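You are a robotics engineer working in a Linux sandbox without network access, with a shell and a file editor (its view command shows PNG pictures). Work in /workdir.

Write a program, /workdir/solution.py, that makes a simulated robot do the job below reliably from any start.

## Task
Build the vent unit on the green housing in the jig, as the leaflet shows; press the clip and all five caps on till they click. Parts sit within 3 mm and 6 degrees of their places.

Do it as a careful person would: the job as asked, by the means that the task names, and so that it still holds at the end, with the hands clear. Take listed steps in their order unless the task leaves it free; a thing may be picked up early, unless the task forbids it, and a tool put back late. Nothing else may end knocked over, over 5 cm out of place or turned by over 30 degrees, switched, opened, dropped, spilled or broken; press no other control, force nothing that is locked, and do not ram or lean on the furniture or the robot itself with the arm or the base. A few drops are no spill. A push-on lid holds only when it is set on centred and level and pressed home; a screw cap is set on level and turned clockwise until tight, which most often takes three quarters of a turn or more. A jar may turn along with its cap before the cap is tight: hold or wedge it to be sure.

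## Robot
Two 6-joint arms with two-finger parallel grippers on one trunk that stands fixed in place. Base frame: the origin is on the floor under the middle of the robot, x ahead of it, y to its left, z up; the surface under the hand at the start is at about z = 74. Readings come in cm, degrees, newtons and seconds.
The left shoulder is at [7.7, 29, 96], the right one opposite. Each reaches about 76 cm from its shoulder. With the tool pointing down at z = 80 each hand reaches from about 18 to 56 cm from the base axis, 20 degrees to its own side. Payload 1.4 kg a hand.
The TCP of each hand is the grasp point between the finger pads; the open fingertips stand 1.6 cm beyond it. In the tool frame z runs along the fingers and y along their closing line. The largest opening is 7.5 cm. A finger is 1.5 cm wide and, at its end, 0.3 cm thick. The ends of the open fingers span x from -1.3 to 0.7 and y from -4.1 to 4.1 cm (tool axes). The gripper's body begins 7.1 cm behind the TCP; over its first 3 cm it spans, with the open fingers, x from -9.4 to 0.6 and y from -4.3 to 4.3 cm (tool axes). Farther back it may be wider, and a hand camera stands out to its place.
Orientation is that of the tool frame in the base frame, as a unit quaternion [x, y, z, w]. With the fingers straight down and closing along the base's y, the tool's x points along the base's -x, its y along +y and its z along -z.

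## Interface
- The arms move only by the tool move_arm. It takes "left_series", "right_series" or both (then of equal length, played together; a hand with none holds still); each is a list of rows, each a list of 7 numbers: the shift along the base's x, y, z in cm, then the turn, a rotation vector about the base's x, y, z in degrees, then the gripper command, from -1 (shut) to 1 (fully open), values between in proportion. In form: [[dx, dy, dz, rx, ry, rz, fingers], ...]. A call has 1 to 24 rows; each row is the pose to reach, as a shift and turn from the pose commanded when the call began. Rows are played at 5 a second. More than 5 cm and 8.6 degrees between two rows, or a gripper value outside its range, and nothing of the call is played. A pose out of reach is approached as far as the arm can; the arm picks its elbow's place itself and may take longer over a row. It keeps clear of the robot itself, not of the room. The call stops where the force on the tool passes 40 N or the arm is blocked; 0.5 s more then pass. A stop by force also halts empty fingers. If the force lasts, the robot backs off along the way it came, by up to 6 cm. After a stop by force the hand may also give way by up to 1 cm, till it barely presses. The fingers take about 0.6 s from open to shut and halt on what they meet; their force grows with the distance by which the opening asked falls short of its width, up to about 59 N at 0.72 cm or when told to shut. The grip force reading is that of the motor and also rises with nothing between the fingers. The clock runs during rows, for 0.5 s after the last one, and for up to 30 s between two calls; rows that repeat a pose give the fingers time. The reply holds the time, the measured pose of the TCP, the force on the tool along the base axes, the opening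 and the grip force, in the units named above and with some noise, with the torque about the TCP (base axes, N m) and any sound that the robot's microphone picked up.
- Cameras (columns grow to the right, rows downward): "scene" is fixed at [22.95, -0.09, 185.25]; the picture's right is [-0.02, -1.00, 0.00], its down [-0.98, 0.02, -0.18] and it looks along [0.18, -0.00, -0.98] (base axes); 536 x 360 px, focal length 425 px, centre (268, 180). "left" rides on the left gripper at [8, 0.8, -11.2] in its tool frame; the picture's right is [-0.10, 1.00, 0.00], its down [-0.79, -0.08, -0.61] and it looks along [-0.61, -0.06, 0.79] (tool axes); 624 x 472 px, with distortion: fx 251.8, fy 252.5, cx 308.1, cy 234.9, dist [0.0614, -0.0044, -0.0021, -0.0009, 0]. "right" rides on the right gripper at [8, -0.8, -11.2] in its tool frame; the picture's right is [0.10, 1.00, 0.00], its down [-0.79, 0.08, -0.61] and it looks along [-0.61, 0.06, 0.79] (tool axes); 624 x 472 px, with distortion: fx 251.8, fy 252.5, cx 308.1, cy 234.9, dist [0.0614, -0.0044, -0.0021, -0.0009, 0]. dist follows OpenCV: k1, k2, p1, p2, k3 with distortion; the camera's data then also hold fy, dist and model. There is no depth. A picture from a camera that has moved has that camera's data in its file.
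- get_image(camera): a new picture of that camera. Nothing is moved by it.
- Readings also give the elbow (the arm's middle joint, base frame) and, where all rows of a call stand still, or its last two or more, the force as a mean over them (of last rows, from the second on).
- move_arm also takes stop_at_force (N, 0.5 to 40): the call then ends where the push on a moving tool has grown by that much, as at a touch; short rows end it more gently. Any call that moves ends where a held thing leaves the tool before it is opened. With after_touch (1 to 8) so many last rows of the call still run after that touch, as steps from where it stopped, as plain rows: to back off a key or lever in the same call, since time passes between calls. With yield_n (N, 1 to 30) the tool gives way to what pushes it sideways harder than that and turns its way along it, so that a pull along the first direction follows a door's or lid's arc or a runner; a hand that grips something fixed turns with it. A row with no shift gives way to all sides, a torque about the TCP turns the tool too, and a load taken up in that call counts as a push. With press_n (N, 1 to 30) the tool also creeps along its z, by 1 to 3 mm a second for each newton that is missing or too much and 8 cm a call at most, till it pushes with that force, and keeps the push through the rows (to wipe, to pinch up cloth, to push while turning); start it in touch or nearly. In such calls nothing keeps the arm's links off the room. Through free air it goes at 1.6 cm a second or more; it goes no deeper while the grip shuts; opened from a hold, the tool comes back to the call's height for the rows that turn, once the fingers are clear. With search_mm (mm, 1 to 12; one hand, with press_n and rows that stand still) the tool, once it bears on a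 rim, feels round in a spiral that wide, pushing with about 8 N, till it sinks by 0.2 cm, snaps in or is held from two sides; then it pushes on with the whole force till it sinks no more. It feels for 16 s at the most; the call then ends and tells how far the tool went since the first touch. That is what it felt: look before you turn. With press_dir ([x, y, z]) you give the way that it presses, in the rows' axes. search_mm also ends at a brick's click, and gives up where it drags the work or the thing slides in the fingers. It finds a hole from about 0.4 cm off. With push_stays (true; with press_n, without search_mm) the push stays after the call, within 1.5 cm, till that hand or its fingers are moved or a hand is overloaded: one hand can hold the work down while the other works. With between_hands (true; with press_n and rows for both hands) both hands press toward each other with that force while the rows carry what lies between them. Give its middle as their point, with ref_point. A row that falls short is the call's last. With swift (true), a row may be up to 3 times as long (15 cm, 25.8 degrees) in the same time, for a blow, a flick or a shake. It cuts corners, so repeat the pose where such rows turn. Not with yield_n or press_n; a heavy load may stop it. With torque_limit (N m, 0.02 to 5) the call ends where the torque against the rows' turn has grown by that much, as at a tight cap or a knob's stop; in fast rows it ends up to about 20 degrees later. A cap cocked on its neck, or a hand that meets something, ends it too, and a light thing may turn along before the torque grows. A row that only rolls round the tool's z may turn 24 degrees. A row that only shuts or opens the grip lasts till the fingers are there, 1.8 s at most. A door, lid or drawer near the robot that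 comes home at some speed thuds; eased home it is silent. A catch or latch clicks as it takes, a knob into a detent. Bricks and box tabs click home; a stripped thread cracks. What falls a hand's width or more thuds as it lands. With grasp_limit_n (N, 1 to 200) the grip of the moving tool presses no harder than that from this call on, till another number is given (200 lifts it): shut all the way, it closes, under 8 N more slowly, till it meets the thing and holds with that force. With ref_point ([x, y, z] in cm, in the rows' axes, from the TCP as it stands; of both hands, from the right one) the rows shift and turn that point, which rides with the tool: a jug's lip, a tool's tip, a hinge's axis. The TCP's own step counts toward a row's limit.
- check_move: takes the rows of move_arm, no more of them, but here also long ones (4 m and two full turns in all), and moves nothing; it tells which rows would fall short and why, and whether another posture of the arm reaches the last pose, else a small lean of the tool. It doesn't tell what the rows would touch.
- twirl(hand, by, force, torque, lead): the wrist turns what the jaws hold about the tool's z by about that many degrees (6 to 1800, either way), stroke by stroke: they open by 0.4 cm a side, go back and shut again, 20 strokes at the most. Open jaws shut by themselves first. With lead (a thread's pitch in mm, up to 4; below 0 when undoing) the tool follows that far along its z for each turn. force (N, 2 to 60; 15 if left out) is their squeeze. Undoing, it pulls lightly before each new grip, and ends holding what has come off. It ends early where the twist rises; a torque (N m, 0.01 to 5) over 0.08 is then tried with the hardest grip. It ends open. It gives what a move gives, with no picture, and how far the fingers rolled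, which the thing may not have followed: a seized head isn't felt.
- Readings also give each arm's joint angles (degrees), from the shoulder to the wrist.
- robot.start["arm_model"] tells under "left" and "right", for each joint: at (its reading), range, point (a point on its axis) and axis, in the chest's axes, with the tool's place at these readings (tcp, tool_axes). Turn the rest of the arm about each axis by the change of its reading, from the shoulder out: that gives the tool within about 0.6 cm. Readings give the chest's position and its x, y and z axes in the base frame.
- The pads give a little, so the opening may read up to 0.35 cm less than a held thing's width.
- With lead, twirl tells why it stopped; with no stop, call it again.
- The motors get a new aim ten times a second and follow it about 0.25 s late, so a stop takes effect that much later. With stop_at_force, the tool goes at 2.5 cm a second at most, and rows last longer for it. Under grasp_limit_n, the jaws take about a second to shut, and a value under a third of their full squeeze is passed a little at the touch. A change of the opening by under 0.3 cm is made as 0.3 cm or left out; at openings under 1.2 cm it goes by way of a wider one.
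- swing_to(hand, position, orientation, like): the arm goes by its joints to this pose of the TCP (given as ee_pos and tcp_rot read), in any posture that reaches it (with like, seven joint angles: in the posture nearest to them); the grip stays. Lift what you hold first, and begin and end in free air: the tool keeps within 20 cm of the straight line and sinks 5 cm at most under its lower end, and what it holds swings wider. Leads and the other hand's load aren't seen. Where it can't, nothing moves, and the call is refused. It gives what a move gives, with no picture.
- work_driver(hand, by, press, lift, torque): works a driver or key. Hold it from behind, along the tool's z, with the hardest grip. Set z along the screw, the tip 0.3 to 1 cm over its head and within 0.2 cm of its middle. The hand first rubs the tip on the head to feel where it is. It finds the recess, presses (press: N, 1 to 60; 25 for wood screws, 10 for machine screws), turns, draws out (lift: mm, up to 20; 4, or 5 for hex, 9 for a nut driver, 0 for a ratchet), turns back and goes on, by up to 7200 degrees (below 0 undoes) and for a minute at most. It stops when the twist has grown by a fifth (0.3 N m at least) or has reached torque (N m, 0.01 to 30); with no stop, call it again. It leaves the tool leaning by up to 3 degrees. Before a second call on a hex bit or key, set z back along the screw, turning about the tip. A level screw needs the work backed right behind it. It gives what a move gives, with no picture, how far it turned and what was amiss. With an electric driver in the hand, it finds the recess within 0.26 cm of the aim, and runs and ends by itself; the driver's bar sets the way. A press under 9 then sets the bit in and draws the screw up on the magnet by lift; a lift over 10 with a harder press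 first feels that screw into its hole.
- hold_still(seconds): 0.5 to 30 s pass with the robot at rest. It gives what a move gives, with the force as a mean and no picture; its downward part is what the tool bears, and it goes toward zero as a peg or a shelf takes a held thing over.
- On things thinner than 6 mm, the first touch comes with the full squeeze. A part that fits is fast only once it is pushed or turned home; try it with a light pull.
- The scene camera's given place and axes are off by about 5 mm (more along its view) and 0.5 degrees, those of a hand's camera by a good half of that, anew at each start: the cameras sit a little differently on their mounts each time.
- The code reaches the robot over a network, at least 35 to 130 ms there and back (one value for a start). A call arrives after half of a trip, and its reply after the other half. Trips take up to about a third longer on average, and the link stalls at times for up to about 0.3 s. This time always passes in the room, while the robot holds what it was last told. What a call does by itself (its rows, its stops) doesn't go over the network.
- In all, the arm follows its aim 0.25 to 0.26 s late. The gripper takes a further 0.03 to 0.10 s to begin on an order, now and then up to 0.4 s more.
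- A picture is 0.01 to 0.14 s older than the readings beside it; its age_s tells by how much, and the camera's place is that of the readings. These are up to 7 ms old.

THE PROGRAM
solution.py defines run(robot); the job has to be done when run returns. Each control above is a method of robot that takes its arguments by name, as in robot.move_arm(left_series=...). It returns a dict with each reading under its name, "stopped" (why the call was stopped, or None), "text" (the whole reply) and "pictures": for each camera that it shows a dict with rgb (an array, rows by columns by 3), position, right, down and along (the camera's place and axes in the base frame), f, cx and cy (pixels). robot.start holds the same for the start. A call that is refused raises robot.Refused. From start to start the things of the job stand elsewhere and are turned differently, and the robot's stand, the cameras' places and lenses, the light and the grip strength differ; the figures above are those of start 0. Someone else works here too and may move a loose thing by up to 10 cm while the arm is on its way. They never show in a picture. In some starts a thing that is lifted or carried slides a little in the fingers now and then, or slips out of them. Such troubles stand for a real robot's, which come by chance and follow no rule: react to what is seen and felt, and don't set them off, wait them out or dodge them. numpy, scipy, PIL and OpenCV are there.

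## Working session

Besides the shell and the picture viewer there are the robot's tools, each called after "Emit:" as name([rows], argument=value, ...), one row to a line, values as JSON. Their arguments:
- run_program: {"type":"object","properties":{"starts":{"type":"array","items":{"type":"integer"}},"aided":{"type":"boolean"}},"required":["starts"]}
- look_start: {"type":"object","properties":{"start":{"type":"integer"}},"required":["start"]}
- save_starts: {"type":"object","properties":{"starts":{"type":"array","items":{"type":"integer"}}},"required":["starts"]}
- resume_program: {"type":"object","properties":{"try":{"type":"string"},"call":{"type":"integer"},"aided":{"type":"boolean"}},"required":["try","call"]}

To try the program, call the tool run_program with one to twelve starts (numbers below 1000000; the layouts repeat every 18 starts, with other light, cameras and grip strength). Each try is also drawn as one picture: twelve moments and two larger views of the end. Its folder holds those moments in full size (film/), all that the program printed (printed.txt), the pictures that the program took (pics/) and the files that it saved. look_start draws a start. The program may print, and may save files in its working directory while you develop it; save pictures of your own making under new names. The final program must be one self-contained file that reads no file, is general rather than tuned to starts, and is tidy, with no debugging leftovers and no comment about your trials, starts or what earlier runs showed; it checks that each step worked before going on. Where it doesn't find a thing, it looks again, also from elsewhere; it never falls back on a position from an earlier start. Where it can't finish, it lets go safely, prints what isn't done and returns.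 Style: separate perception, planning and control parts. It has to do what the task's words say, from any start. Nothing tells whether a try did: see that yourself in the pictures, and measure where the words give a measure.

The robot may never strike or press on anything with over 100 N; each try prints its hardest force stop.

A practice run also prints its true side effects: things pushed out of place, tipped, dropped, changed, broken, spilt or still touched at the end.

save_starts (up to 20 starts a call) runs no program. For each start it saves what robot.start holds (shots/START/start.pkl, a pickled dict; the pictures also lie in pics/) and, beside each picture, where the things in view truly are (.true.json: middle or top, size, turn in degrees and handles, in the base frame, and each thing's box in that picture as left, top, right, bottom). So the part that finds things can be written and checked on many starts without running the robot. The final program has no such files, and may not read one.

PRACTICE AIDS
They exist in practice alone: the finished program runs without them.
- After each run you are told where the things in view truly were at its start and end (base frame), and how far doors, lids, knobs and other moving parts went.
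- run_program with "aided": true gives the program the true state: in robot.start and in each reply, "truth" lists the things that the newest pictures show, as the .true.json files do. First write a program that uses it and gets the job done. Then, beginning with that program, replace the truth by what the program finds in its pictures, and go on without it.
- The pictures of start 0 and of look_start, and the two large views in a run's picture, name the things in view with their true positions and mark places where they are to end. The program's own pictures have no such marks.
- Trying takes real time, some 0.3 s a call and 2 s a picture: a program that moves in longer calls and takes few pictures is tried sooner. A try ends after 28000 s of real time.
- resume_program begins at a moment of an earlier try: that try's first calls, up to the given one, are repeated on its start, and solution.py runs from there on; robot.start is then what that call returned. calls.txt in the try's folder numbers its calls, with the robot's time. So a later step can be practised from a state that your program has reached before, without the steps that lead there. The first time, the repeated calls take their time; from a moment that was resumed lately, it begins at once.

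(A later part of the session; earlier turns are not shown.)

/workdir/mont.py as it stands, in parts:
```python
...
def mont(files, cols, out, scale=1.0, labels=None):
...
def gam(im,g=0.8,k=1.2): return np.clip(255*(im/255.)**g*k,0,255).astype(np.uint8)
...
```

View /workdir/v/m.png

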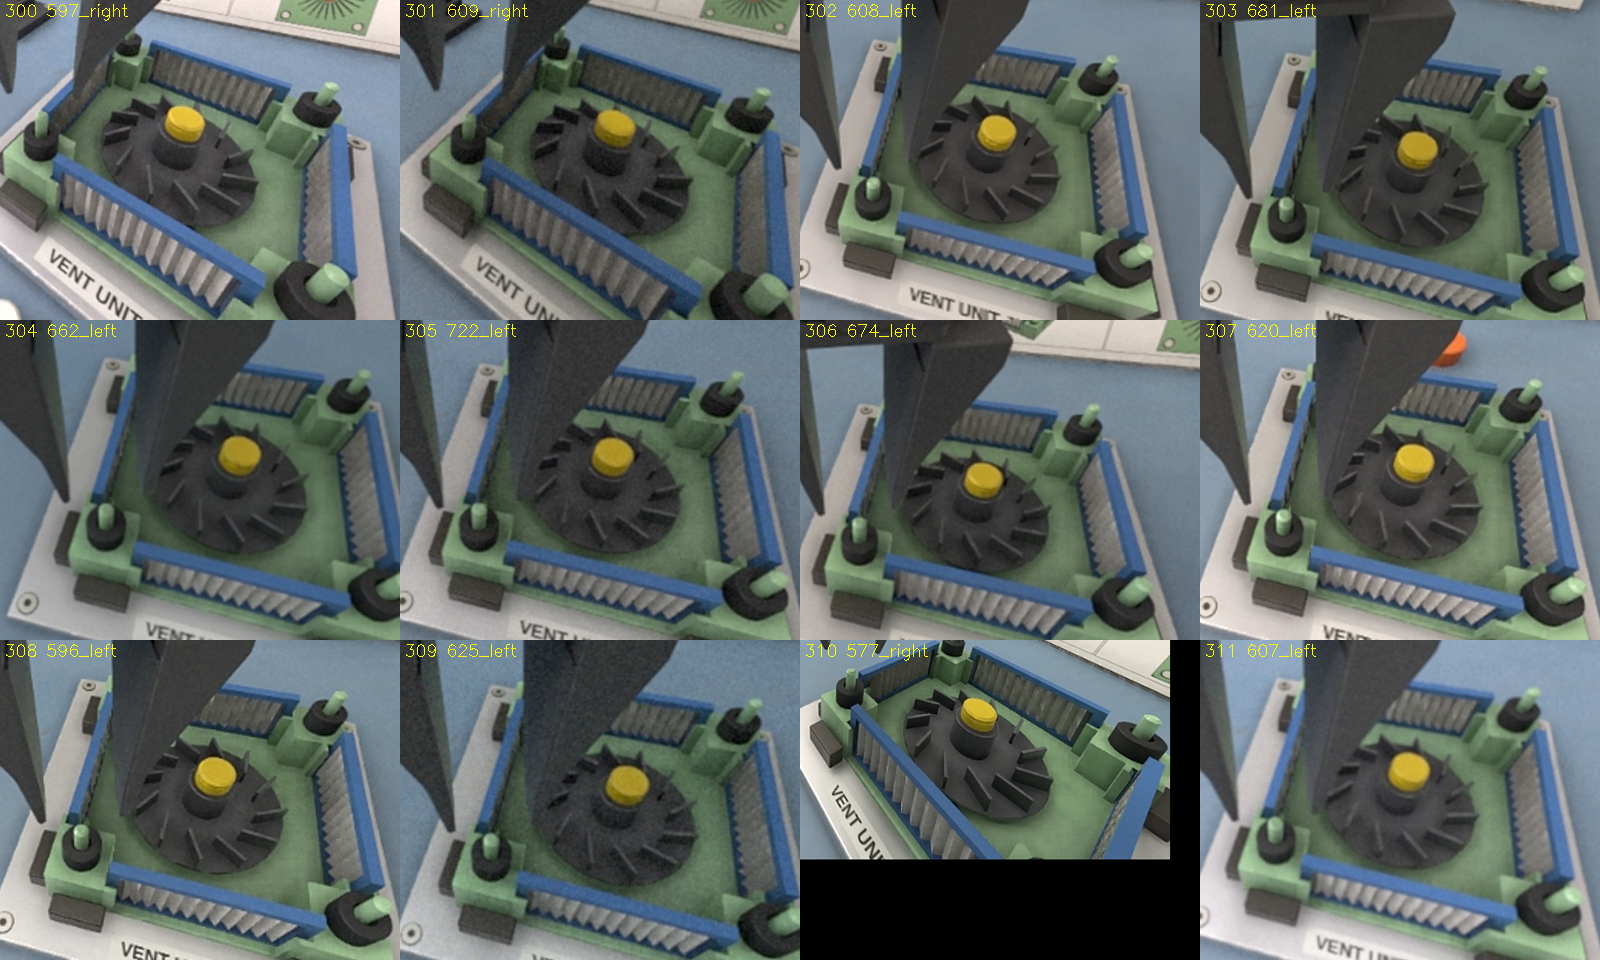

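Emit:
run_program(starts=[312,313,314,315,316,317,1050,2041,3032,4023,5014,6005])

```text
start 312: the program ran to its end; ended at 1017 s after 787 calls; force stops 0; side effects: none; picture: runs/045_start312/film.png
truly, at the start (base frame, cm): brass bush middle [51.8, -3.0, 75.2], turned 168.0 degrees; fan wheel middle [32.7, -4.7, 75.1], turned -99.0 degrees; pleated filter middle [50.8, 48.0, 76.9], turned 0.0 degrees; rubber damper middle [45.5, -15.9, 74.6], turned -94.0 degrees; pleated filter middle [50.8, 43.5, 76.9], turned 0.0 degrees; rubber damper middle [26.2, 14.0, 74.6], turned -30.0 degrees; pleated filter middle [50.8, 39.0, 76.9], turned 0.0 degrees; rubber damper middle [36.1, -15.4, 74.6], turned -156.0 degrees; pleated filter middle [50.8, 34.5, 76.9], turned 0.0 degrees; rubber damper middle [28.3, -12.8, 74.6], turned 58.0 degrees; slotted vent cover middle [34.6, 36.7, 75.0], turned 130.0 degrees; spindle clip middle [31.6, -27.1, 74.5], turned -108.0 degrees; corner cap middle [30.4, 2.8, 74.7], turned -167.0 degrees; corner cap middle [53.0, 2.1, 74.7], turned -157.0 degrees; corner cap middle [40.4, -16.5, 74.7], turned 80.0 degrees; corner cap middle [43.3, -31.5, 74.7], turned 57.0 degrees
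truly, at the end (base frame, cm): fan wheel middle [41.9, 15.2, 76.6], turned -70.0 degrees; pleated filter middle [41.9, 21.6, 76.9], turned 0.0 degrees; rubber damper middle [36.3, 20.9, 78.2], turned 34.0 degrees; pleated filter middle [35.5, 15.3, 76.9], turned -90.0 degrees; rubber damper middle [36.2, 9.7, 78.2], turned -147.0 degrees; slotted vent cover middle [41.8, 15.2, 79.8], turned 90.0 degrees; corner cap middle [47.5, 20.8, 79.8], turned -116.0 degrees; corner cap middle [36.3, 20.9, 79.8], turned 111.0 degrees; corner cap middle [36.2, 9.7, 79.8], turned 107.0 degrees; dust cap middle [41.8, 15.2, 80.6], turned -35.0 degrees; vent housing middle [41.8, 15.3, 77.4], turned -90.0 degrees
The vent unit is built; the clip and all five caps clicked.

start 313: the program ran to its end; ended at 1131 s after 822 calls; force stops 0; side effects: none; picture: runs/045_start313/film.png
truly, at the start (base frame, cm): brass bush middle [43.0, -4.4, 75.2], turned -35.0 degrees; fan wheel middle [55.1, -11.0, 75.1], turned 16.0 degrees; pleated filter middle [60.8, 43.0, 76.9], turned 0.0 degrees; rubber damper middle [35.1, 21.5, 74.6], turned 162.0 degrees; pleated filter middle [60.8, 38.5, 76.9], turned 0.0 degrees; rubber damper middle [49.9, -24.5, 74.6], turned 58.0 degrees; pleated filter middle [60.8, 34.0, 76.9], turned 0.0 degrees; rubber damper middle [65.8, -26.6, 74.6], turned 153.0 degrees; pleated filter middle [60.8, 29.5, 76.9], turned 0.0 degrees; rubber damper middle [38.3, 4.5, 74.6], turned 137.0 degrees; slotted vent cover middle [44.8, 41.7, 75.0], turned 129.0 degrees; spindle clip middle [54.1, -37.3, 74.5], turned -74.0 degrees; corner cap middle [43.8, -12.1, 74.7], turned 130.0 degrees; corner cap middle [46.2, -16.3, 74.7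], turned 28.0 degrees; corner cap middle [41.6, -20.4, 74.7], turned -162.0 degrees; corner cap middle [35.5, -1.8, 74.7], turned -29.0 degrees
truly, at the end (base frame, cm): fan wheel middle [51.9, 10.3, 76.6], turned 35.0 degrees; pleated filter middle [45.5, 10.3, 76.9], turned -90.0 degrees; rubber damper middle [46.3, 4.7, 78.2], turned 101.0 degrees; pleated filter middle [51.8, 3.9, 76.9], turned 0.0 degrees; rubber damper middle [57.4, 4.7, 78.2], turned 176.0 degrees; slotted vent cover middle [51.9, 10.2, 79.8], turned 90.0 degrees; corner cap middle [57.5, 15.9, 79.8], turned 170.0 degrees; corner cap middle [46.3, 15.9, 79.8], turned 88.0 degrees; corner cap middle [46.3, 4.7, 79.8], turned -142.0 degrees; corner cap middle [57.5, 4.7, 79.8], turned 11.0 degrees; dust cap middle [51.9, 10.2, 80.6], turned 131.0 degrees; vent housing middle [51.9, 10.3, 77.4], turned -90.0 degrees
The vent unit is built; the clip and all five caps clicked.

start 314: the program ran to its end; ended at 1215 s after 876 calls; force stops 0; side effects: none; picture: runs/045_start314/film.png
truly, at the start (base frame, cm): brass bush middle [38.3, 16.2, 75.2], turned -18.0 degrees; fan wheel middle [57.1, -9.7, 75.1], turned -148.0 degrees; pleated filter middle [60.8, 43.0, 76.9], turned 0.0 degrees; rubber damper middle [51.3, -36.0, 74.6], turned -80.0 degrees; pleated filter middle [60.8, 38.5, 76.9], turned 0.0 degrees; rubber damper middle [36.9, -0.1, 74.6], turned -153.0 degrees; pleated filter middle [60.8, 34.0, 76.9], turned 0.0 degrees; rubber damper middle [38.9, -9.0, 74.6], turned -109.0 degrees; pleated filter middle [60.8, 29.5, 76.9], turned 0.0 degrees; rubber damper middle [49.5, -30.1, 74.6], turned 89.0 degrees; slotted vent cover middle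 [45.1, 31.6, 75.0], turned 139.0 degrees; spindle clip middle [61.1, 23.5, 74.5], turned -48.0 degrees; corner cap middle [45.4, -9.0, 74.7], turned -92.0 degrees; corner cap middle [62.0, -26.6, 74.7], turned 43.0 degrees; corner cap middle [39.1, -4.3, 74.7], turned 59.0 degrees; corner cap middle [37.2, 7.1, 74.7], turned 29.0 degrees
truly, at the end (base frame, cm): fan wheel middle [51.8, 10.2, 76.6], turned -128.0 degrees; pleated filter middle [45.5, 10.2, 76.9], turned -90.0 degrees; rubber damper middle [57.4, 4.6, 78.2], turned -114.0 degrees; pleated filter middle [51.9, 3.8, 76.9], turned 0.0 degrees; rubber damper middle [46.2, 4.6, 78.2], turned 139.0 degrees; slotted vent cover middle [51.8, 10.2, 79.8], turned 90.0 degrees; corner cap middle [46.2, 4.6, 79.8], turned -82.0 degrees; corner cap middle [46.2, 15.8, 79.8], turned 134.0 degrees; corner cap middle [57.4, 15.8, 79.8], turned 89.0 degrees; corner cap middle [57.4, 4.6, 79.8], turned 50.0 degrees; dust cap middle [51.8, 10.2, 80.6], turned -53.0 degrees; vent housing middle [51.8, 10.2, 77.4], turned -90.0 degrees
The vent unit is built; the clip and all five caps clicked.

start 315: the program ran to its end; ended at 1043 s after 816 calls; force stops 0; side effects: none; picture: runs/045_start315/film.png
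truly, at the start (base frame, cm): brass bush middle [44.1, -16.7, 75.2], turned -176.0 degrees; fan wheel middle [55.1, -10.2, 75.1], turned -2.0 degrees; pleated filter middle [50.8, 48.0, 76.9], turned 0.0 degrees; rubber damper middle [40.2, -10.8, 74.6], turned 151.0 degrees; pleated filter middle [50.8, 43.5, 76.9], turned 0.0 degrees; rubber damper middle [26.3, 15.9, 74.6], turned -59.0 degrees; pleated filter middle [50.8, 39.0, 76.9], turned 0.0 degrees; rubber damper middle [69.2, -13.0, 74.6], turned -40.0 degrees; pleated filter middle [50.8, 34.5, 76.9], turned 0.0 degrees; rubber damper middle [37.7, -21.0, 74.6], turned 142.0 degrees; slotted vent cover middle [33.3, 51.7, 75.0], turned -149.0 degrees; spindle clip middle [46.2, -20.6, 74.5], turned -121.0 degrees; corner cap middle [30.3, -23.5, 74.7], turned 163.0 degrees; corner cap middle [22.2, 4.4, 74.7], turned -22.0 degrees; corner cap middle [50.7, -22.6, 74.7], turned 148.0 degrees; corner cap middle [25.0, 10.8, 74.7], turned -64.0 degrees
truly, at the end (base frame, cm): fan wheel middle [41.8, 15.3, 76.6], turned 30.0 degrees; pleated filter middle [35.5, 15.2, 76.9], turned -90.0 degrees; slotted vent cover middle [41.8, 15.1, 79.8], turned -180.0 degrees; corner cap middle [36.2, 20.8, 79.8], turned -117.0 degrees; corner cap middle [47.4, 20.8, 79.8], turned 59.0 degrees; corner cap middle [36.2, 9.6, 79.8], turned -162.0 degrees; corner cap middle [47.4, 9.6, 79.8], turned -33.0 degrees; dust cap middle [41.8, 15.1, 80.6], turned 159.0 degrees; vent housing middle [41.8, 15.2, 77.4], turned -90.0 degrees
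The vent unit is built; the clip and all five caps clicked.

start 316: the program ran to its end; ended at 1196 s after 865 calls; force stops 0; side effects: none; picture: runs/045_start316/film.png
truly, at the start (base frame, cm): brass bush middle [39.2, 19.0, 75.2], turned -118.0 degrees; fan wheel middle [64.1, -8.5, 75.1], turned -142.0 degrees; pleated filter middle [60.8, 43.0, 76.9], turned 0.0 degrees; rubber damper middle [37.5, 6.0, 74.6], turned 7.0 degrees; pleated filter middle [60.8, 38.5, 76.9], turned 0.0 degrees; rubber damper middle [44.8, -22.3, 74.6], turned -135.0 degrees; pleated filter middle [60.8, 34.0, 76.9], turned 0.0 degrees; rubber damper middle [35.3, -8.4, 74.6], turned -59.0 degrees; pleated filter middle [60.8, 29.5, 76.9], turned 0.0 degrees; rubber damper middle [57.1, -34.5, 74.6], turned 167.0 degrees; slotted vent cover middle [42.4, 34.4, 75.0], turned -72.0 degrees; spindle clip middle [46.9, -3.6, 74.5], turned -129.0 degrees; corner cap middle [46.8, -15.5, 74.7], turned -169.0 degrees; corner cap middle [37.5, -28.6, 74.7], turned -42.0 degrees; corner cap middle [52.4, -10.8, 74.7], turned 47.0 degrees; corner cap middle [63.1, -21.4, 74.7], turned 3.0 degrees
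truly, at the end (base frame, cm): fan wheel middle [51.8, 10.3, 76.6], turned -122.0 degrees; pleated filter middle [45.5, 10.3, 76.9], turned -90.0 degrees; rubber damper middle [57.4, 4.6, 78.2], turned 36.0 degrees; pleated filter middle [51.7, 16.6, 76.9], turned 0.0 degrees; rubber damper middle [46.2, 4.7, 78.2], turned -93.0 degrees; pleated filter middle [51.8, 3.9, 76.9], turned 0.0 degrees; slotted vent cover middle [51.9, 10.2, 79.8], turned -90.0 degrees; corner cap middle [57.4, 4.6, 79.8], turned -161.0 degrees; corner cap middle [46.2, 4.7, 79.8], turned -4.0 degrees; corner cap middle [57.4, 15.8, 79.8], turned 108.0 degrees; corner cap middle [46.2, 15.9, 79.8], turned 83.0 degrees; dust cap middle [51.9, 10.2, 80.6], turned -95.0 degrees; vent housing middle [51.8, 10.3, 77.4], turned -90.0 degrees
The vent unit is built; the clip and all five caps clicked.

start 317: the program ran to its end; ended at 1133 s after 843 calls; force stops 0; side effects: none; picture: runs/045_start317/film.png
truly, at the start (base frame, cm): brass bush middle [40.8, -8.7, 75.2], turned -141.0 degrees; fan wheel middle [67.9, -14.2, 75.1], turned 59.0 degrees; pleated filter middle [60.8, 38.0, 76.9], turned 0.0 degrees; rubber damper middle [58.5, -36.5, 74.6], turned 135.0 degrees; pleated filter middle [60.8, 33.5, 76.9], turned 0.0 degrees; rubber damper middle [48.7, -11.2, 74.6], turned -27.0 degrees; pleated filter middle [60.8, 29.0, 76.9], turned 0.0 degrees; rubber damper middle [45.4, -21.9, 74.6], turned 30.0 degrees; pleated filter middle [60.8, 24.5, 76.9], turned 0.0 degrees; rubber damper middle [51.5, -7.1, 74.6], turned -25.0 degrees; slotted vent cover middle [44.4, 38.5, 75.0], turned -116.0 degrees; spindle clip middle [34.0, -12.1, 74.5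], turned 39.0 degrees; corner cap middle [36.7, 17.2, 74.7], turned -149.0 degrees; corner cap middle [68.8, -32.9, 74.7], turned -27.0 degrees; corner cap middle [50.3, -33.9, 74.7], turned -134.0 degrees; corner cap middle [34.1, -5.8, 74.7], turned -125.0 degrees
truly, at the end (base frame, cm): fan wheel middle [51.9, 5.3, 76.6], turned 89.0 degrees; pleated filter middle [45.5, 5.2, 76.9], turned -90.0 degrees; rubber damper middle [46.2, -0.3, 78.2], turned -165.0 degrees; pleated filter middle [51.9, -1.1, 76.9], turned 0.0 degrees; rubber damper middle [57.5, -0.3, 78.2], turned 45.0 degrees; pleated filter middle [51.9, 11.6, 76.9], turned 0.0 degrees; slotted vent cover middle [51.9, 5.2, 79.8], turned -180.0 degrees; corner cap middle [57.5, 10.9, 79.8], turned -138.0 degrees; corner cap middle [46.3, 10.9, 79.8], turned 33.0 degrees; corner cap middle [46.3, -0.3, 79.8], turned -54.0 degrees; corner cap middle [57.5, -0.3, 79.8], turned -100.0 degrees; dust cap middle [51.9, 5.2, 80.6], turned -3.0 degrees
Beginning this step anew: the corner cap isn't where it was
The vent unit is built; the clip and all five caps clicked.

start 1050: the program ran to its end; ended at 1029 s after 809 calls; force stops 0; side effects: none; picture: runs/045_start1050/film.png
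truly, at the start (base frame, cm): brass bush middle [51.8, -3.0, 75.2], turned 168.0 degrees; fan wheel middle [32.7, -4.7, 75.1], turned -99.0 degrees; pleated filter middle [50.8, 48.0, 76.9], turned 0.0 degrees; rubber damper middle [45.5, -15.9, 74.6], turned -94.0 degrees; pleated filter middle [50.8, 43.5, 76.9], turned 0.0 degrees; rubber damper middle [26.2, 14.0, 74.6], turned -30.0 degrees; pleated filter middle [50.8, 39.0, 76.9], turned 0.0 degrees; rubber damper middle [36.1, -15.4, 74.6], turned -156.0 degrees; pleated filter middle [50.8, 34.5, 76.9], turned 0.0 degrees; rubber damper middle [28.3, -12.8, 74.6], turned 58.0 degrees; slotted vent cover middle [34.6, 36.7, 75.0], turned 130.0 degrees; spindle clip middle [31.6, -27.1, 74.5], turned -108.0 degrees; corner cap middle [30.4, 2.8, 74.7], turned -167.0 degrees; corner cap middle [53.0, 2.1, 74.7], turned -157.0 degrees; corner cap middle [40.4, -16.5, 74.7], turned 80.0 degrees; corner cap middle [43.3, -31.5, 74.7], turned 57.0 degrees
truly, at the end (base frame, cm): fan wheel middle [41.8, 15.3, 76.6], turned -61.0 degrees; pleated filter middle [41.9, 21.6, 76.9], turned 0.0 degrees; rubber damper middle [36.3, 20.9, 78.2], turned 37.0 degrees; pleated filter middle [35.5, 15.2, 76.9], turned -90.0 degrees; rubber damper middle [36.2, 9.7, 78.2], turned -146.0 degrees; slotted vent cover middle [41.9, 15.2, 79.8], turned 90.0 degrees; corner cap middle [47.4, 9.7, 79.8], turned -137.0 degrees; corner cap middle [47.5, 20.9, 79.8], turned -117.0 degrees; corner cap middle [36.3, 20.9, 79.8], turned 111.0 degrees; corner cap middle [36.2, 9.7, 79.8], turned 92.0 degrees; dust cap middle [41.9, 15.2, 80.6], turned -46.0 degrees; vent housing middle [41.9, 15.3, 77.4], turned -90.0 degrees
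Beginning this step anew: the spindle clip has slipped out of the fingers
The vent unit is built; the clip and all five caps clicked.

start 2041: the program ran to its end; ended at 1225 s after 893 calls; force stops 0; side effects: none; picture: runs/045_start2041/film.png
truly, at the start (base frame, cm): brass bush middle [43.0, -4.4, 75.2], turned -35.0 degrees; fan wheel middle [55.1, -11.0, 75.1], turned 16.0 degrees; pleated filter middle [60.8, 43.0, 76.9], turned 0.0 degrees; rubber damper middle [35.1, 21.5, 74.6], turned 162.0 degrees; pleated filter middle [60.8, 38.5, 76.9], turned 0.0 degrees; rubber damper middle [49.9, -24.5, 74.6], turned 58.0 degrees; pleated filter middle [60.8, 34.0, 76.9], turned 0.0 degrees; rubber damper middle [65.8, -26.6, 74.6], turned 153.0 degrees; pleated filter middle [60.8, 29.5, 76.9], turned 0.0 degrees; rubber damper middle [38.3, 4.5, 74.6], turned 137.0 degrees; slotted vent cover middle [44.8, 41.7, 75.0], turned 129.0 degrees; spindle clip middle [54.1, -37.3, 74.5], turned -74.0 degrees; corner cap middle [43.8, -12.1, 74.7], turned 130.0 degrees; corner cap middle [46.2, -16.3, 74.7], turned 28.0 degrees; corner cap middle [41.6, -20.4, 74.7], turned -162.0 degrees; corner cap middle [35.5, -1.8, 74.7], turned -29.0 degrees
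truly, at the end (base frame, cm): fan wheel middle [51.8, 10.3, 76.6], turned 35.0 degrees; pleated filter middle [45.4, 10.3, 76.9], turned -90.0 degrees; rubber damper middle [46.2, 4.7, 78.2], turned 85.0 degrees; pleated filter middle [51.8, 3.9, 76.9], turned 0.0 degrees; rubber damper middle [57.4, 4.7, 78.2], turned -159.0 degrees; slotted vent cover middle [51.8, 10.3, 79.8], turned 90.0 degrees; corner cap middle [57.4, 15.9, 79.8], turned 170.0 degrees; corner cap middle [46.2, 15.9, 79.8], turned 89.0 degrees; corner cap middle [46.2, 4.7, 79.8], turned -142.0 degrees; corner cap middle [57.4, 4.7, 79.8], turned 11.0 degrees; dust cap middle [51.8, 10.3, 80.6], turned 131.0 degrees; vent housing middle [51.8, 10.3, 77.4], turned -90.0 degrees
Beginning this step anew: the rubber damper isn't where it was
The vent unit is built; the clip and all five caps clicked.

start 3032: the program ran to its end; ended at 1113 s after 856 calls; force stops 0; side effects: none; picture: runs/045_start3032/film.png
truly, at the start (base frame, cm): brass bush middle [38.3, 16.2, 75.2], turned -18.0 degrees; fan wheel middle [57.1, -9.7, 75.1], turned -148.0 degrees; pleated filter middle [60.8, 43.0, 76.9], turned 0.0 degrees; rubber damper middle [51.3, -36.0, 74.6], turned -80.0 degrees; pleated filter middle [60.8, 38.5, 76.9], turned 0.0 degrees; rubber damper middle [36.9, -0.1, 74.6], turned -153.0 degrees; pleated filter middle [60.8, 34.0, 76.9], turned 0.0 degrees; rubber damper middle [38.9, -9.0, 74.6], turned -109.0 degrees; pleated filter middle [60.8, 29.5, 76.9], turned 0.0 degrees; rubber damper middle [49.5, -30.1, 74.6], turned 89.0 degrees; slotted vent cover middle [45.1, 31.6, 75.0], turned 139.0 degrees; spindle clip middle [61.1, 23.5, 74.5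], turned -48.0 degrees; corner cap middle [45.4, -9.0, 74.7], turned -92.0 degrees; corner cap middle [62.0, -26.6, 74.7], turned 43.0 degrees; corner cap middle [39.1, -4.3, 74.7], turned 59.0 degrees; corner cap middle [37.2, 7.1, 74.7], turned 29.0 degrees
truly, at the end (base frame, cm): fan wheel middle [51.9, 10.3, 76.6], turned -108.0 degrees; pleated filter middle [45.5, 10.2, 76.9], turned -90.0 degrees; rubber damper middle [46.2, 15.8, 78.2], turned 49.0 degrees; pleated filter middle [51.8, 16.5, 76.9], turned 0.0 degrees; rubber damper middle [57.4, 4.6, 78.2], turned -104.0 degrees; pleated filter middle [51.9, 3.8, 76.9], turned 0.0 degrees; rubber damper middle [57.4, 15.8, 78.2], turned -90.0 degrees; rubber damper middle [46.2, 4.7, 78.2], turned 139.0 degrees; slotted vent cover middle [51.9, 10.2, 79.8], turned 90.0 degrees; corner cap middle [46.2, 4.6, 79.8], turned -82.0 degrees; corner cap middle [46.2, 15.8, 79.8], turned 125.0 degrees; corner cap middle [57.4, 15.8, 79.8], turned 82.0 degrees; corner cap middle [57.4, 4.6, 79.8], turned 49.0 degrees; dust cap middle [51.9, 10.2, 80.6], turned -58.0 degrees; vent housing middle [51.8, 10.2, 77.4], turned -90.0 degrees
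Beginning this step anew: the corner cap has slipped out of the fingers
The vent unit is built; the clip and all five caps clicked.

start 4023: the program ran to its end; ended at 1088 s after 828 calls; force stops 0; side effects: none; picture: runs/045_start4023/film.png
truly, at the start (base frame, cm): brass bush middle [44.1, -16.7, 75.2], turned -176.0 degrees; fan wheel middle [55.1, -10.2, 75.1], turned -2.0 degrees; pleated filter middle [50.8, 48.0, 76.9], turned 0.0 degrees; rubber damper middle [40.2, -10.8, 74.6], turned 151.0 degrees; pleated filter middle [50.8, 43.5, 76.9], turned 0.0 degrees; rubber damper middle [26.3, 15.9, 74.6], turned -59.0 degrees; pleated filter middle [50.8, 39.0, 76.9], turned 0.0 degrees; rubber damper middle [69.2, -13.0, 74.6], turned -40.0 degrees; pleated filter middle [50.8, 34.5, 76.9], turned 0.0 degrees; rubber damper middle [37.7, -21.0, 74.6], turned 142.0 degrees; slotted vent cover middle [33.3, 51.7, 75.0], turned -149.0 degrees; spindle clip middle [46.2, -20.6, 74.5], turned -121.0 degrees; corner cap middle [30.3, -23.5, 74.7], turned 163.0 degrees; corner cap middle [22.2, 4.4, 74.7], turned -22.0 degrees; corner cap middle [50.7, -22.6, 74.7], turned 148.0 degrees; corner cap middle [25.0, 10.8, 74.7], turned -64.0 degrees
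truly, at the end (base frame, cm): fan wheel middle [41.8, 15.2, 76.6], turned 34.0 degrees; pleated filter middle [35.5, 15.2, 76.9], turned -90.0 degrees; slotted vent cover middle [41.8, 15.2, 79.8], turned -180.0 degrees; corner cap middle [36.2, 20.8, 79.8], turned -97.0 degrees; corner cap middle [47.4, 20.8, 79.8], turned 59.0 degrees; corner cap middle [36.2, 9.6, 79.8], turned -163.0 degrees; corner cap middle [47.4, 9.6, 79.8], turned -31.0 degrees; dust cap middle [41.8, 15.2, 80.6], turned 169.0 degrees; vent housing middle [41.8, 15.2, 77.4], turned -90.0 degrees
Beginning this step anew: the fan wheel isn't where it was
The vent unit is built; the clip and all five caps clicked.

start 5014: the program ran to its end; ended at 1141 s after 851 calls; force stops 0; side effects: none; picture: runs/045_start5014/film.png
truly, at the start (base frame, cm): brass bush middle [39.2, 19.0, 75.2], turned -118.0 degrees; fan wheel middle [64.1, -8.5, 75.1], turned -142.0 degrees; pleated filter middle [60.8, 43.0, 76.9], turned 0.0 degrees; rubber damper middle [37.5, 6.0, 74.6], turned 7.0 degrees; pleated filter middle [60.8, 38.5, 76.9], turned 0.0 degrees; rubber damper middle [44.8, -22.3, 74.6], turned -135.0 degrees; pleated filter middle [60.8, 34.0, 76.9], turned 0.0 degrees; rubber damper middle [35.3, -8.4, 74.6], turned -59.0 degrees; pleated filter middle [60.8, 29.5, 76.9], turned 0.0 degrees; rubber damper middle [57.1, -34.5, 74.6], turned 167.0 degrees; slotted vent cover middle [42.4, 34.4, 75.0], turned -72.0 degrees; spindle clip middle [46.9, -3.6, 74.5], turned -129.0 degrees; corner cap middle [46.8, -15.5, 74.7], turned -169.0 degrees; corner cap middle [37.5, -28.6, 74.7], turned -42.0 degrees; corner cap middle [52.4, -10.8, 74.7],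 turned 47.0 degrees; corner cap middle [63.1, -21.4, 74.7], turned 3.0 degrees
truly, at the end (base frame, cm): fan wheel middle [51.9, 10.3, 76.6], turned -122.0 degrees; pleated filter middle [45.5, 10.3, 76.9], turned -90.0 degrees; rubber damper middle [57.4, 4.7, 78.2], turned 37.0 degrees; pleated filter middle [51.9, 16.7, 76.9], turned 0.0 degrees; rubber damper middle [46.2, 4.7, 78.2], turned -93.0 degrees; pleated filter middle [51.9, 3.9, 76.9], turned 0.0 degrees; rubber damper middle [57.5, 15.9, 78.2], turned -39.0 degrees; rubber damper middle [46.3, 15.9, 78.2], turned -64.0 degrees; slotted vent cover middle [51.9, 10.3, 79.8], turned -90.0 degrees; corner cap middle [57.5, 4.7, 79.8], turned -159.0 degrees; corner cap middle [46.3, 4.7, 79.8], turned -2.0 degrees; corner cap middle [57.4, 15.9, 79.8], turned 108.0 degrees; corner cap middle [46.2, 15.9, 79.8], turned 73.0 degrees; dust cap middle [51.9, 10.3, 80.6], turned -96.0 degrees; vent housing middle [51.8, 10.3, 77.4], turned -90.0 degrees
The vent unit is built; the clip and all five caps clicked.

start 6005: the program ran to its end; ended at 1132 s after 838 calls; force stops 0; side effects: none; picture: runs/045_start6005/film.png
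truly, at the start (base frame, cm): brass bush middle [40.8, -8.7, 75.2], turned -141.0 degrees; fan wheel middle [67.9, -14.2, 75.1], turned 59.0 degrees; pleated filter middle [60.8, 38.0, 76.9], turned 0.0 degrees; rubber damper middle [58.5, -36.5, 74.6], turned 135.0 degrees; pleated filter middle [60.8, 33.5, 76.9], turned 0.0 degrees; rubber damper middle [48.7, -11.2, 74.6], turned -27.0 degrees; pleated filter middle [60.8, 29.0, 76.9], turned 0.0 degrees; rubber damper middle [45.4, -21.9, 74.6], turned 30.0 degrees; pleated filter middle [60.8, 24.5, 76.9], turned 0.0 degrees; rubber damper middle [51.5, -7.1, 74.6], turned -25.0 degrees; slotted vent cover middle [44.4, 38.5, 75.0], turned -116.0 degrees; spindle clip middle [34.0, -12.1, 74.5], turned 39.0 degrees; corner cap middle [36.7, 17.2, 74.7], turned -149.0 degrees; corner cap middle [68.8, -32.9, 74.7], turned -27.0 degrees; corner cap middle [50.3, -33.9, 74.7], turned -134.0 degrees; corner cap middle [34.1, -5.8, 74.7], turned -125.0 degrees
truly, at the end (base frame, cm): fan wheel middle [51.9, 5.3, 76.6], turned 79.0 degrees; pleated filter middle [45.5, 5.3, 76.9], turned -90.0 degrees; rubber damper middle [46.2, -0.3, 78.2], turned -173.0 degrees; pleated filter middle [51.9, 11.6, 76.9], turned 0.0 degrees; rubber damper middle [57.5, -0.3, 78.2], turned 50.0 degrees; pleated filter middle [51.8, -1.0, 76.9], turned 0.0 degrees; rubber damper middle [46.2, 10.9, 78.2], turned 35.0 degrees; slotted vent cover middle [51.9, 5.3, 79.8], turned -180.0 degrees; corner cap middle [57.4, 10.9, 79.8], turned -138.0 degrees; corner cap middle [46.2, 10.9, 79.8], turned 53.0 degrees; corner cap middle [46.3, -0.3, 79.8], turned -94.0 degrees; corner cap middle [57.5, -0.3, 79.8], turned -95.0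 degrees; dust cap middle [51.9, 5.3, 80.6], turned -3.0 degrees
The vent unit is built; the clip and all five caps clicked.
```

View /workdir/runs/045_start312/film.png

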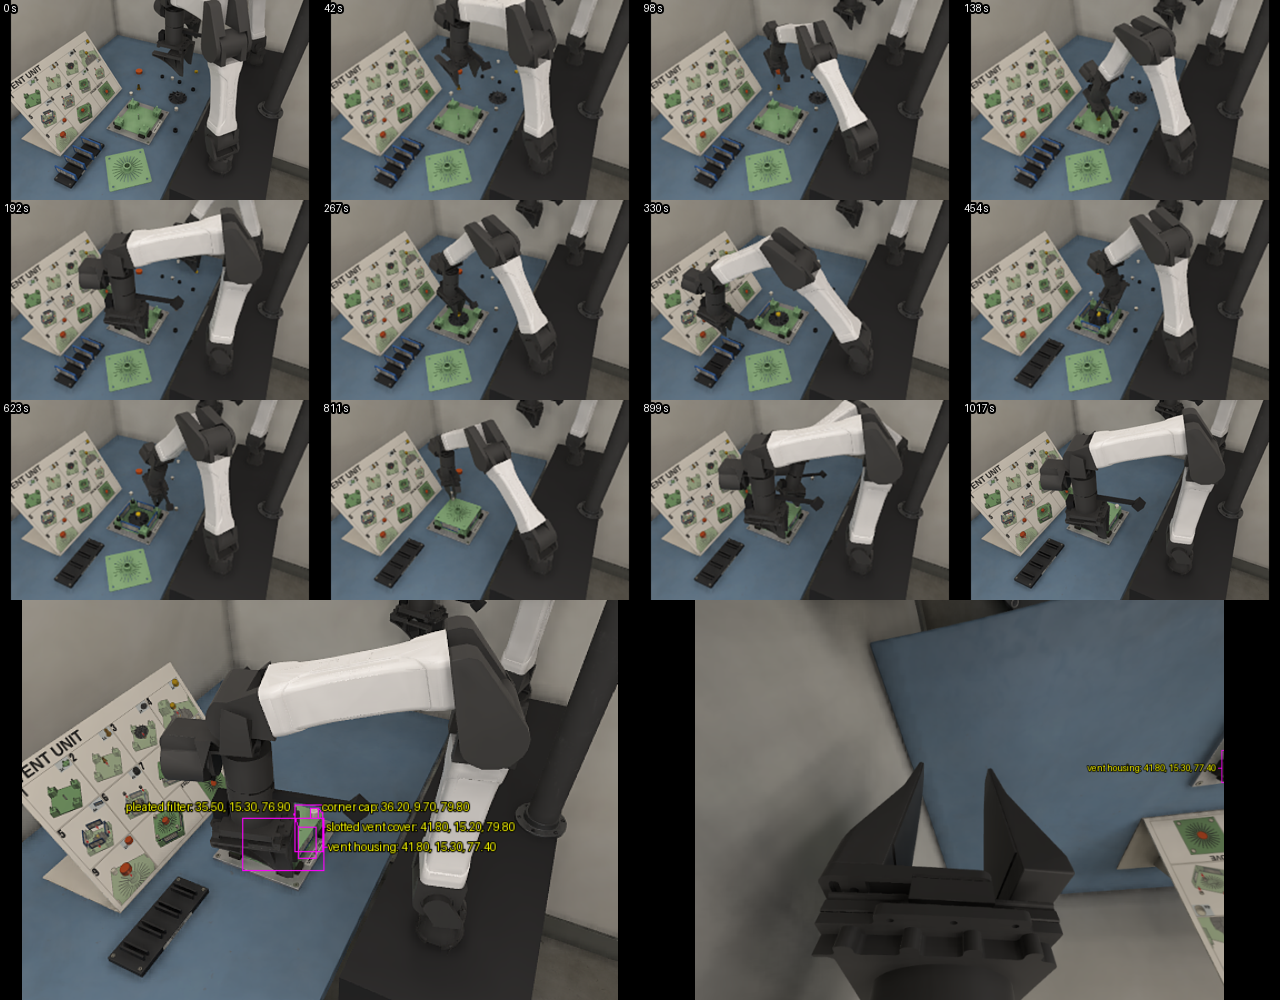

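```bash
cd /workdir && python3 t62.py 045 && cp v/m.png v/open045.png && python3 - <<'EOF'
import glob,cv2
from mont import *
fs=sorted(glob.glob('runs/045_start312/pics/*.png'))[-6:]
mont([cv2.rotate(gam(cv2.imread(f)),cv2.ROTATE_180) for f in fs],3,'v/end312.png',.8,[f.split('/')[-1] for f in fs])
EOF
```

```text
(no output)
```

View /workdir/v/end312.png

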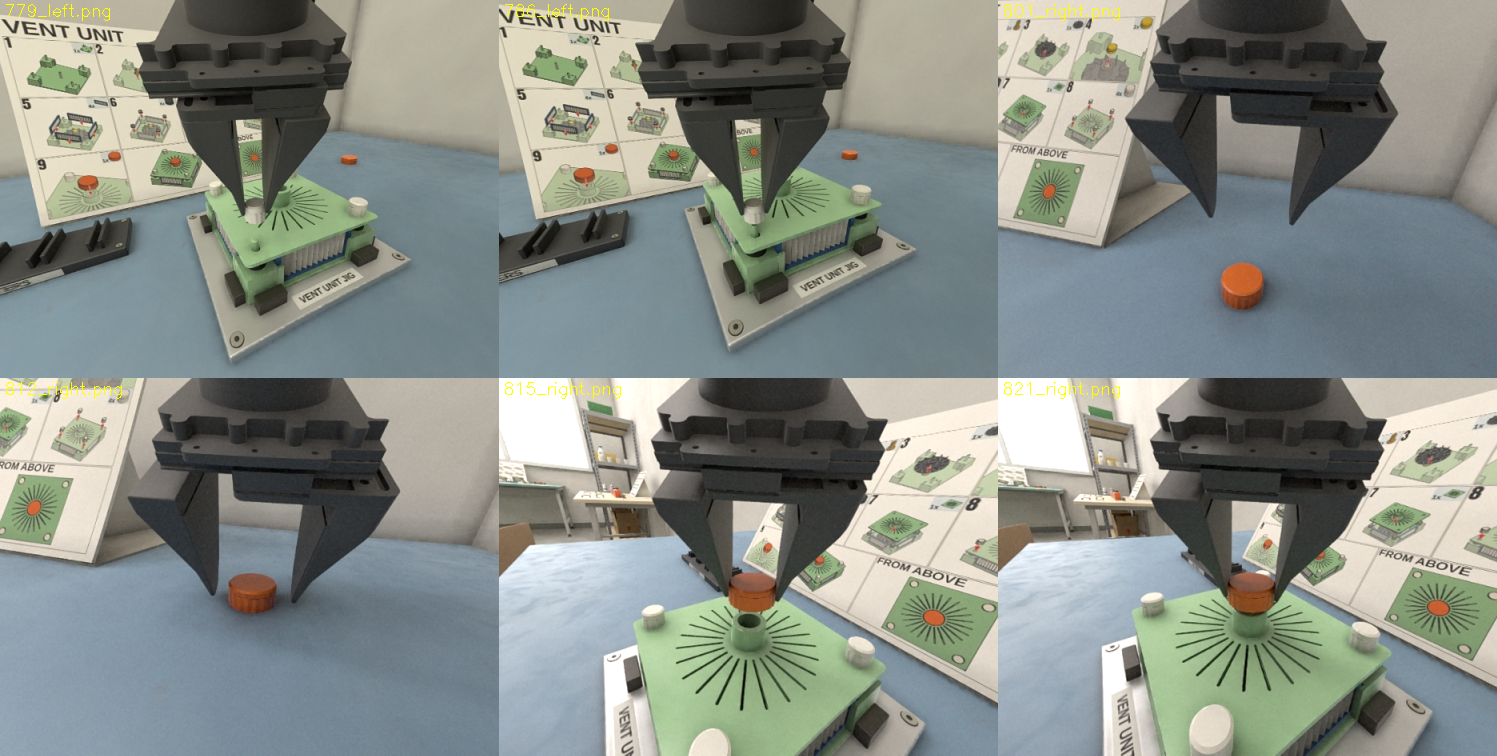

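View /workdir/v/open045.png

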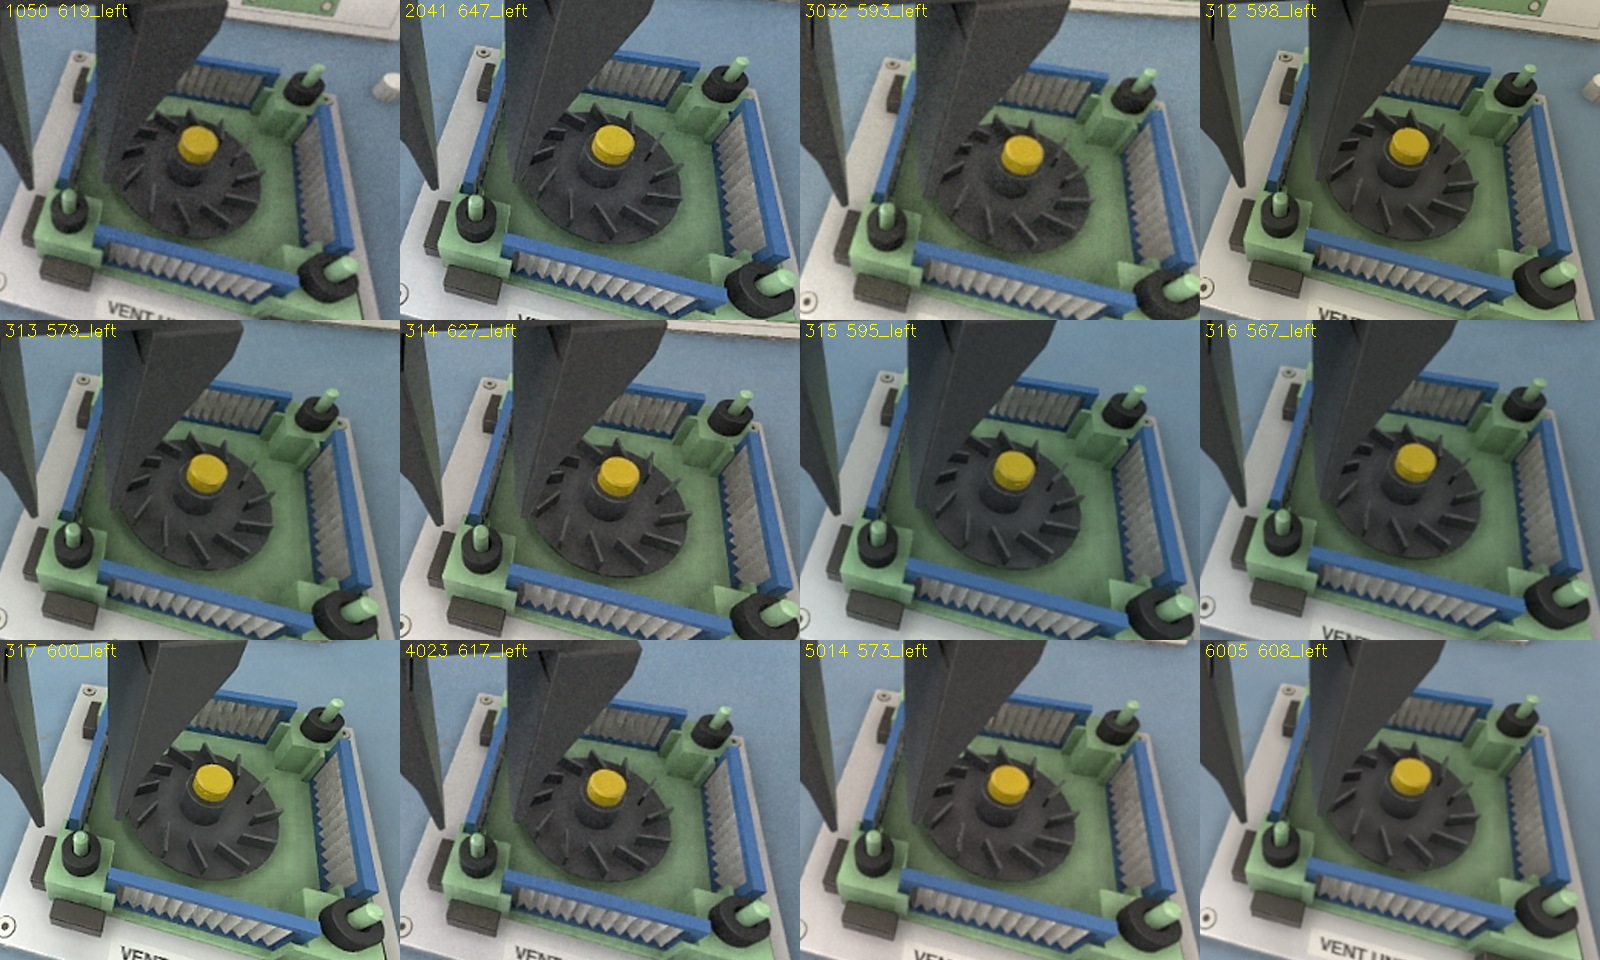

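```bash
cd /workdir && md5sum solution.py runs/044_start300/solution.py runs/045_start6005/solution.py; grep -nE "open\(|pickle|truth|imread|np\.load|note\(|#dev|TODO" solution.py; grep -h "Beginning\|Stopping\|Not fitted" runs/04[45]*/printed.txt | sort | uniq -c; grep -l "is built" runs/04[45]*/printed.txt | wc -l; tail -14 solution.py
```

```text
75e687179c07509a01dca3f3738b8cee  solution.py
75e687179c07509a01dca3f3738b8cee  runs/044_start300/solution.py
75e687179c07509a01dca3f3738b8cee  runs/045_start6005/solution.py
      2 Beginning this step anew: the brass bush isn't where it was
      1 Beginning this step anew: the corner cap has slipped out of the fingers
      1 Beginning this step anew: the corner cap isn't where it was
      1 Beginning this step anew: the fan wheel isn't where it was
      1 Beginning this step anew: the rubber damper isn't where it was
      1 Beginning this step anew: the spindle clip has slipped out of the fingers
24
                self.park(self.active)


def run(robot):
    job = Job(robot)
    try:
        job.survey()
        for seat in SEATS:
            job.fill(seat)
    except (Stuck, Trouble, robot.Refused) as why:
        print("Stopping:", why)
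    job.withdraw()
    left = [seat.kind.name for seat in SEATS[len(job.bench.fitted):]]
    print("Not fitted: " + ", ".join(left) if left else "The vent unit is built; the clip and all five caps clicked.")
```

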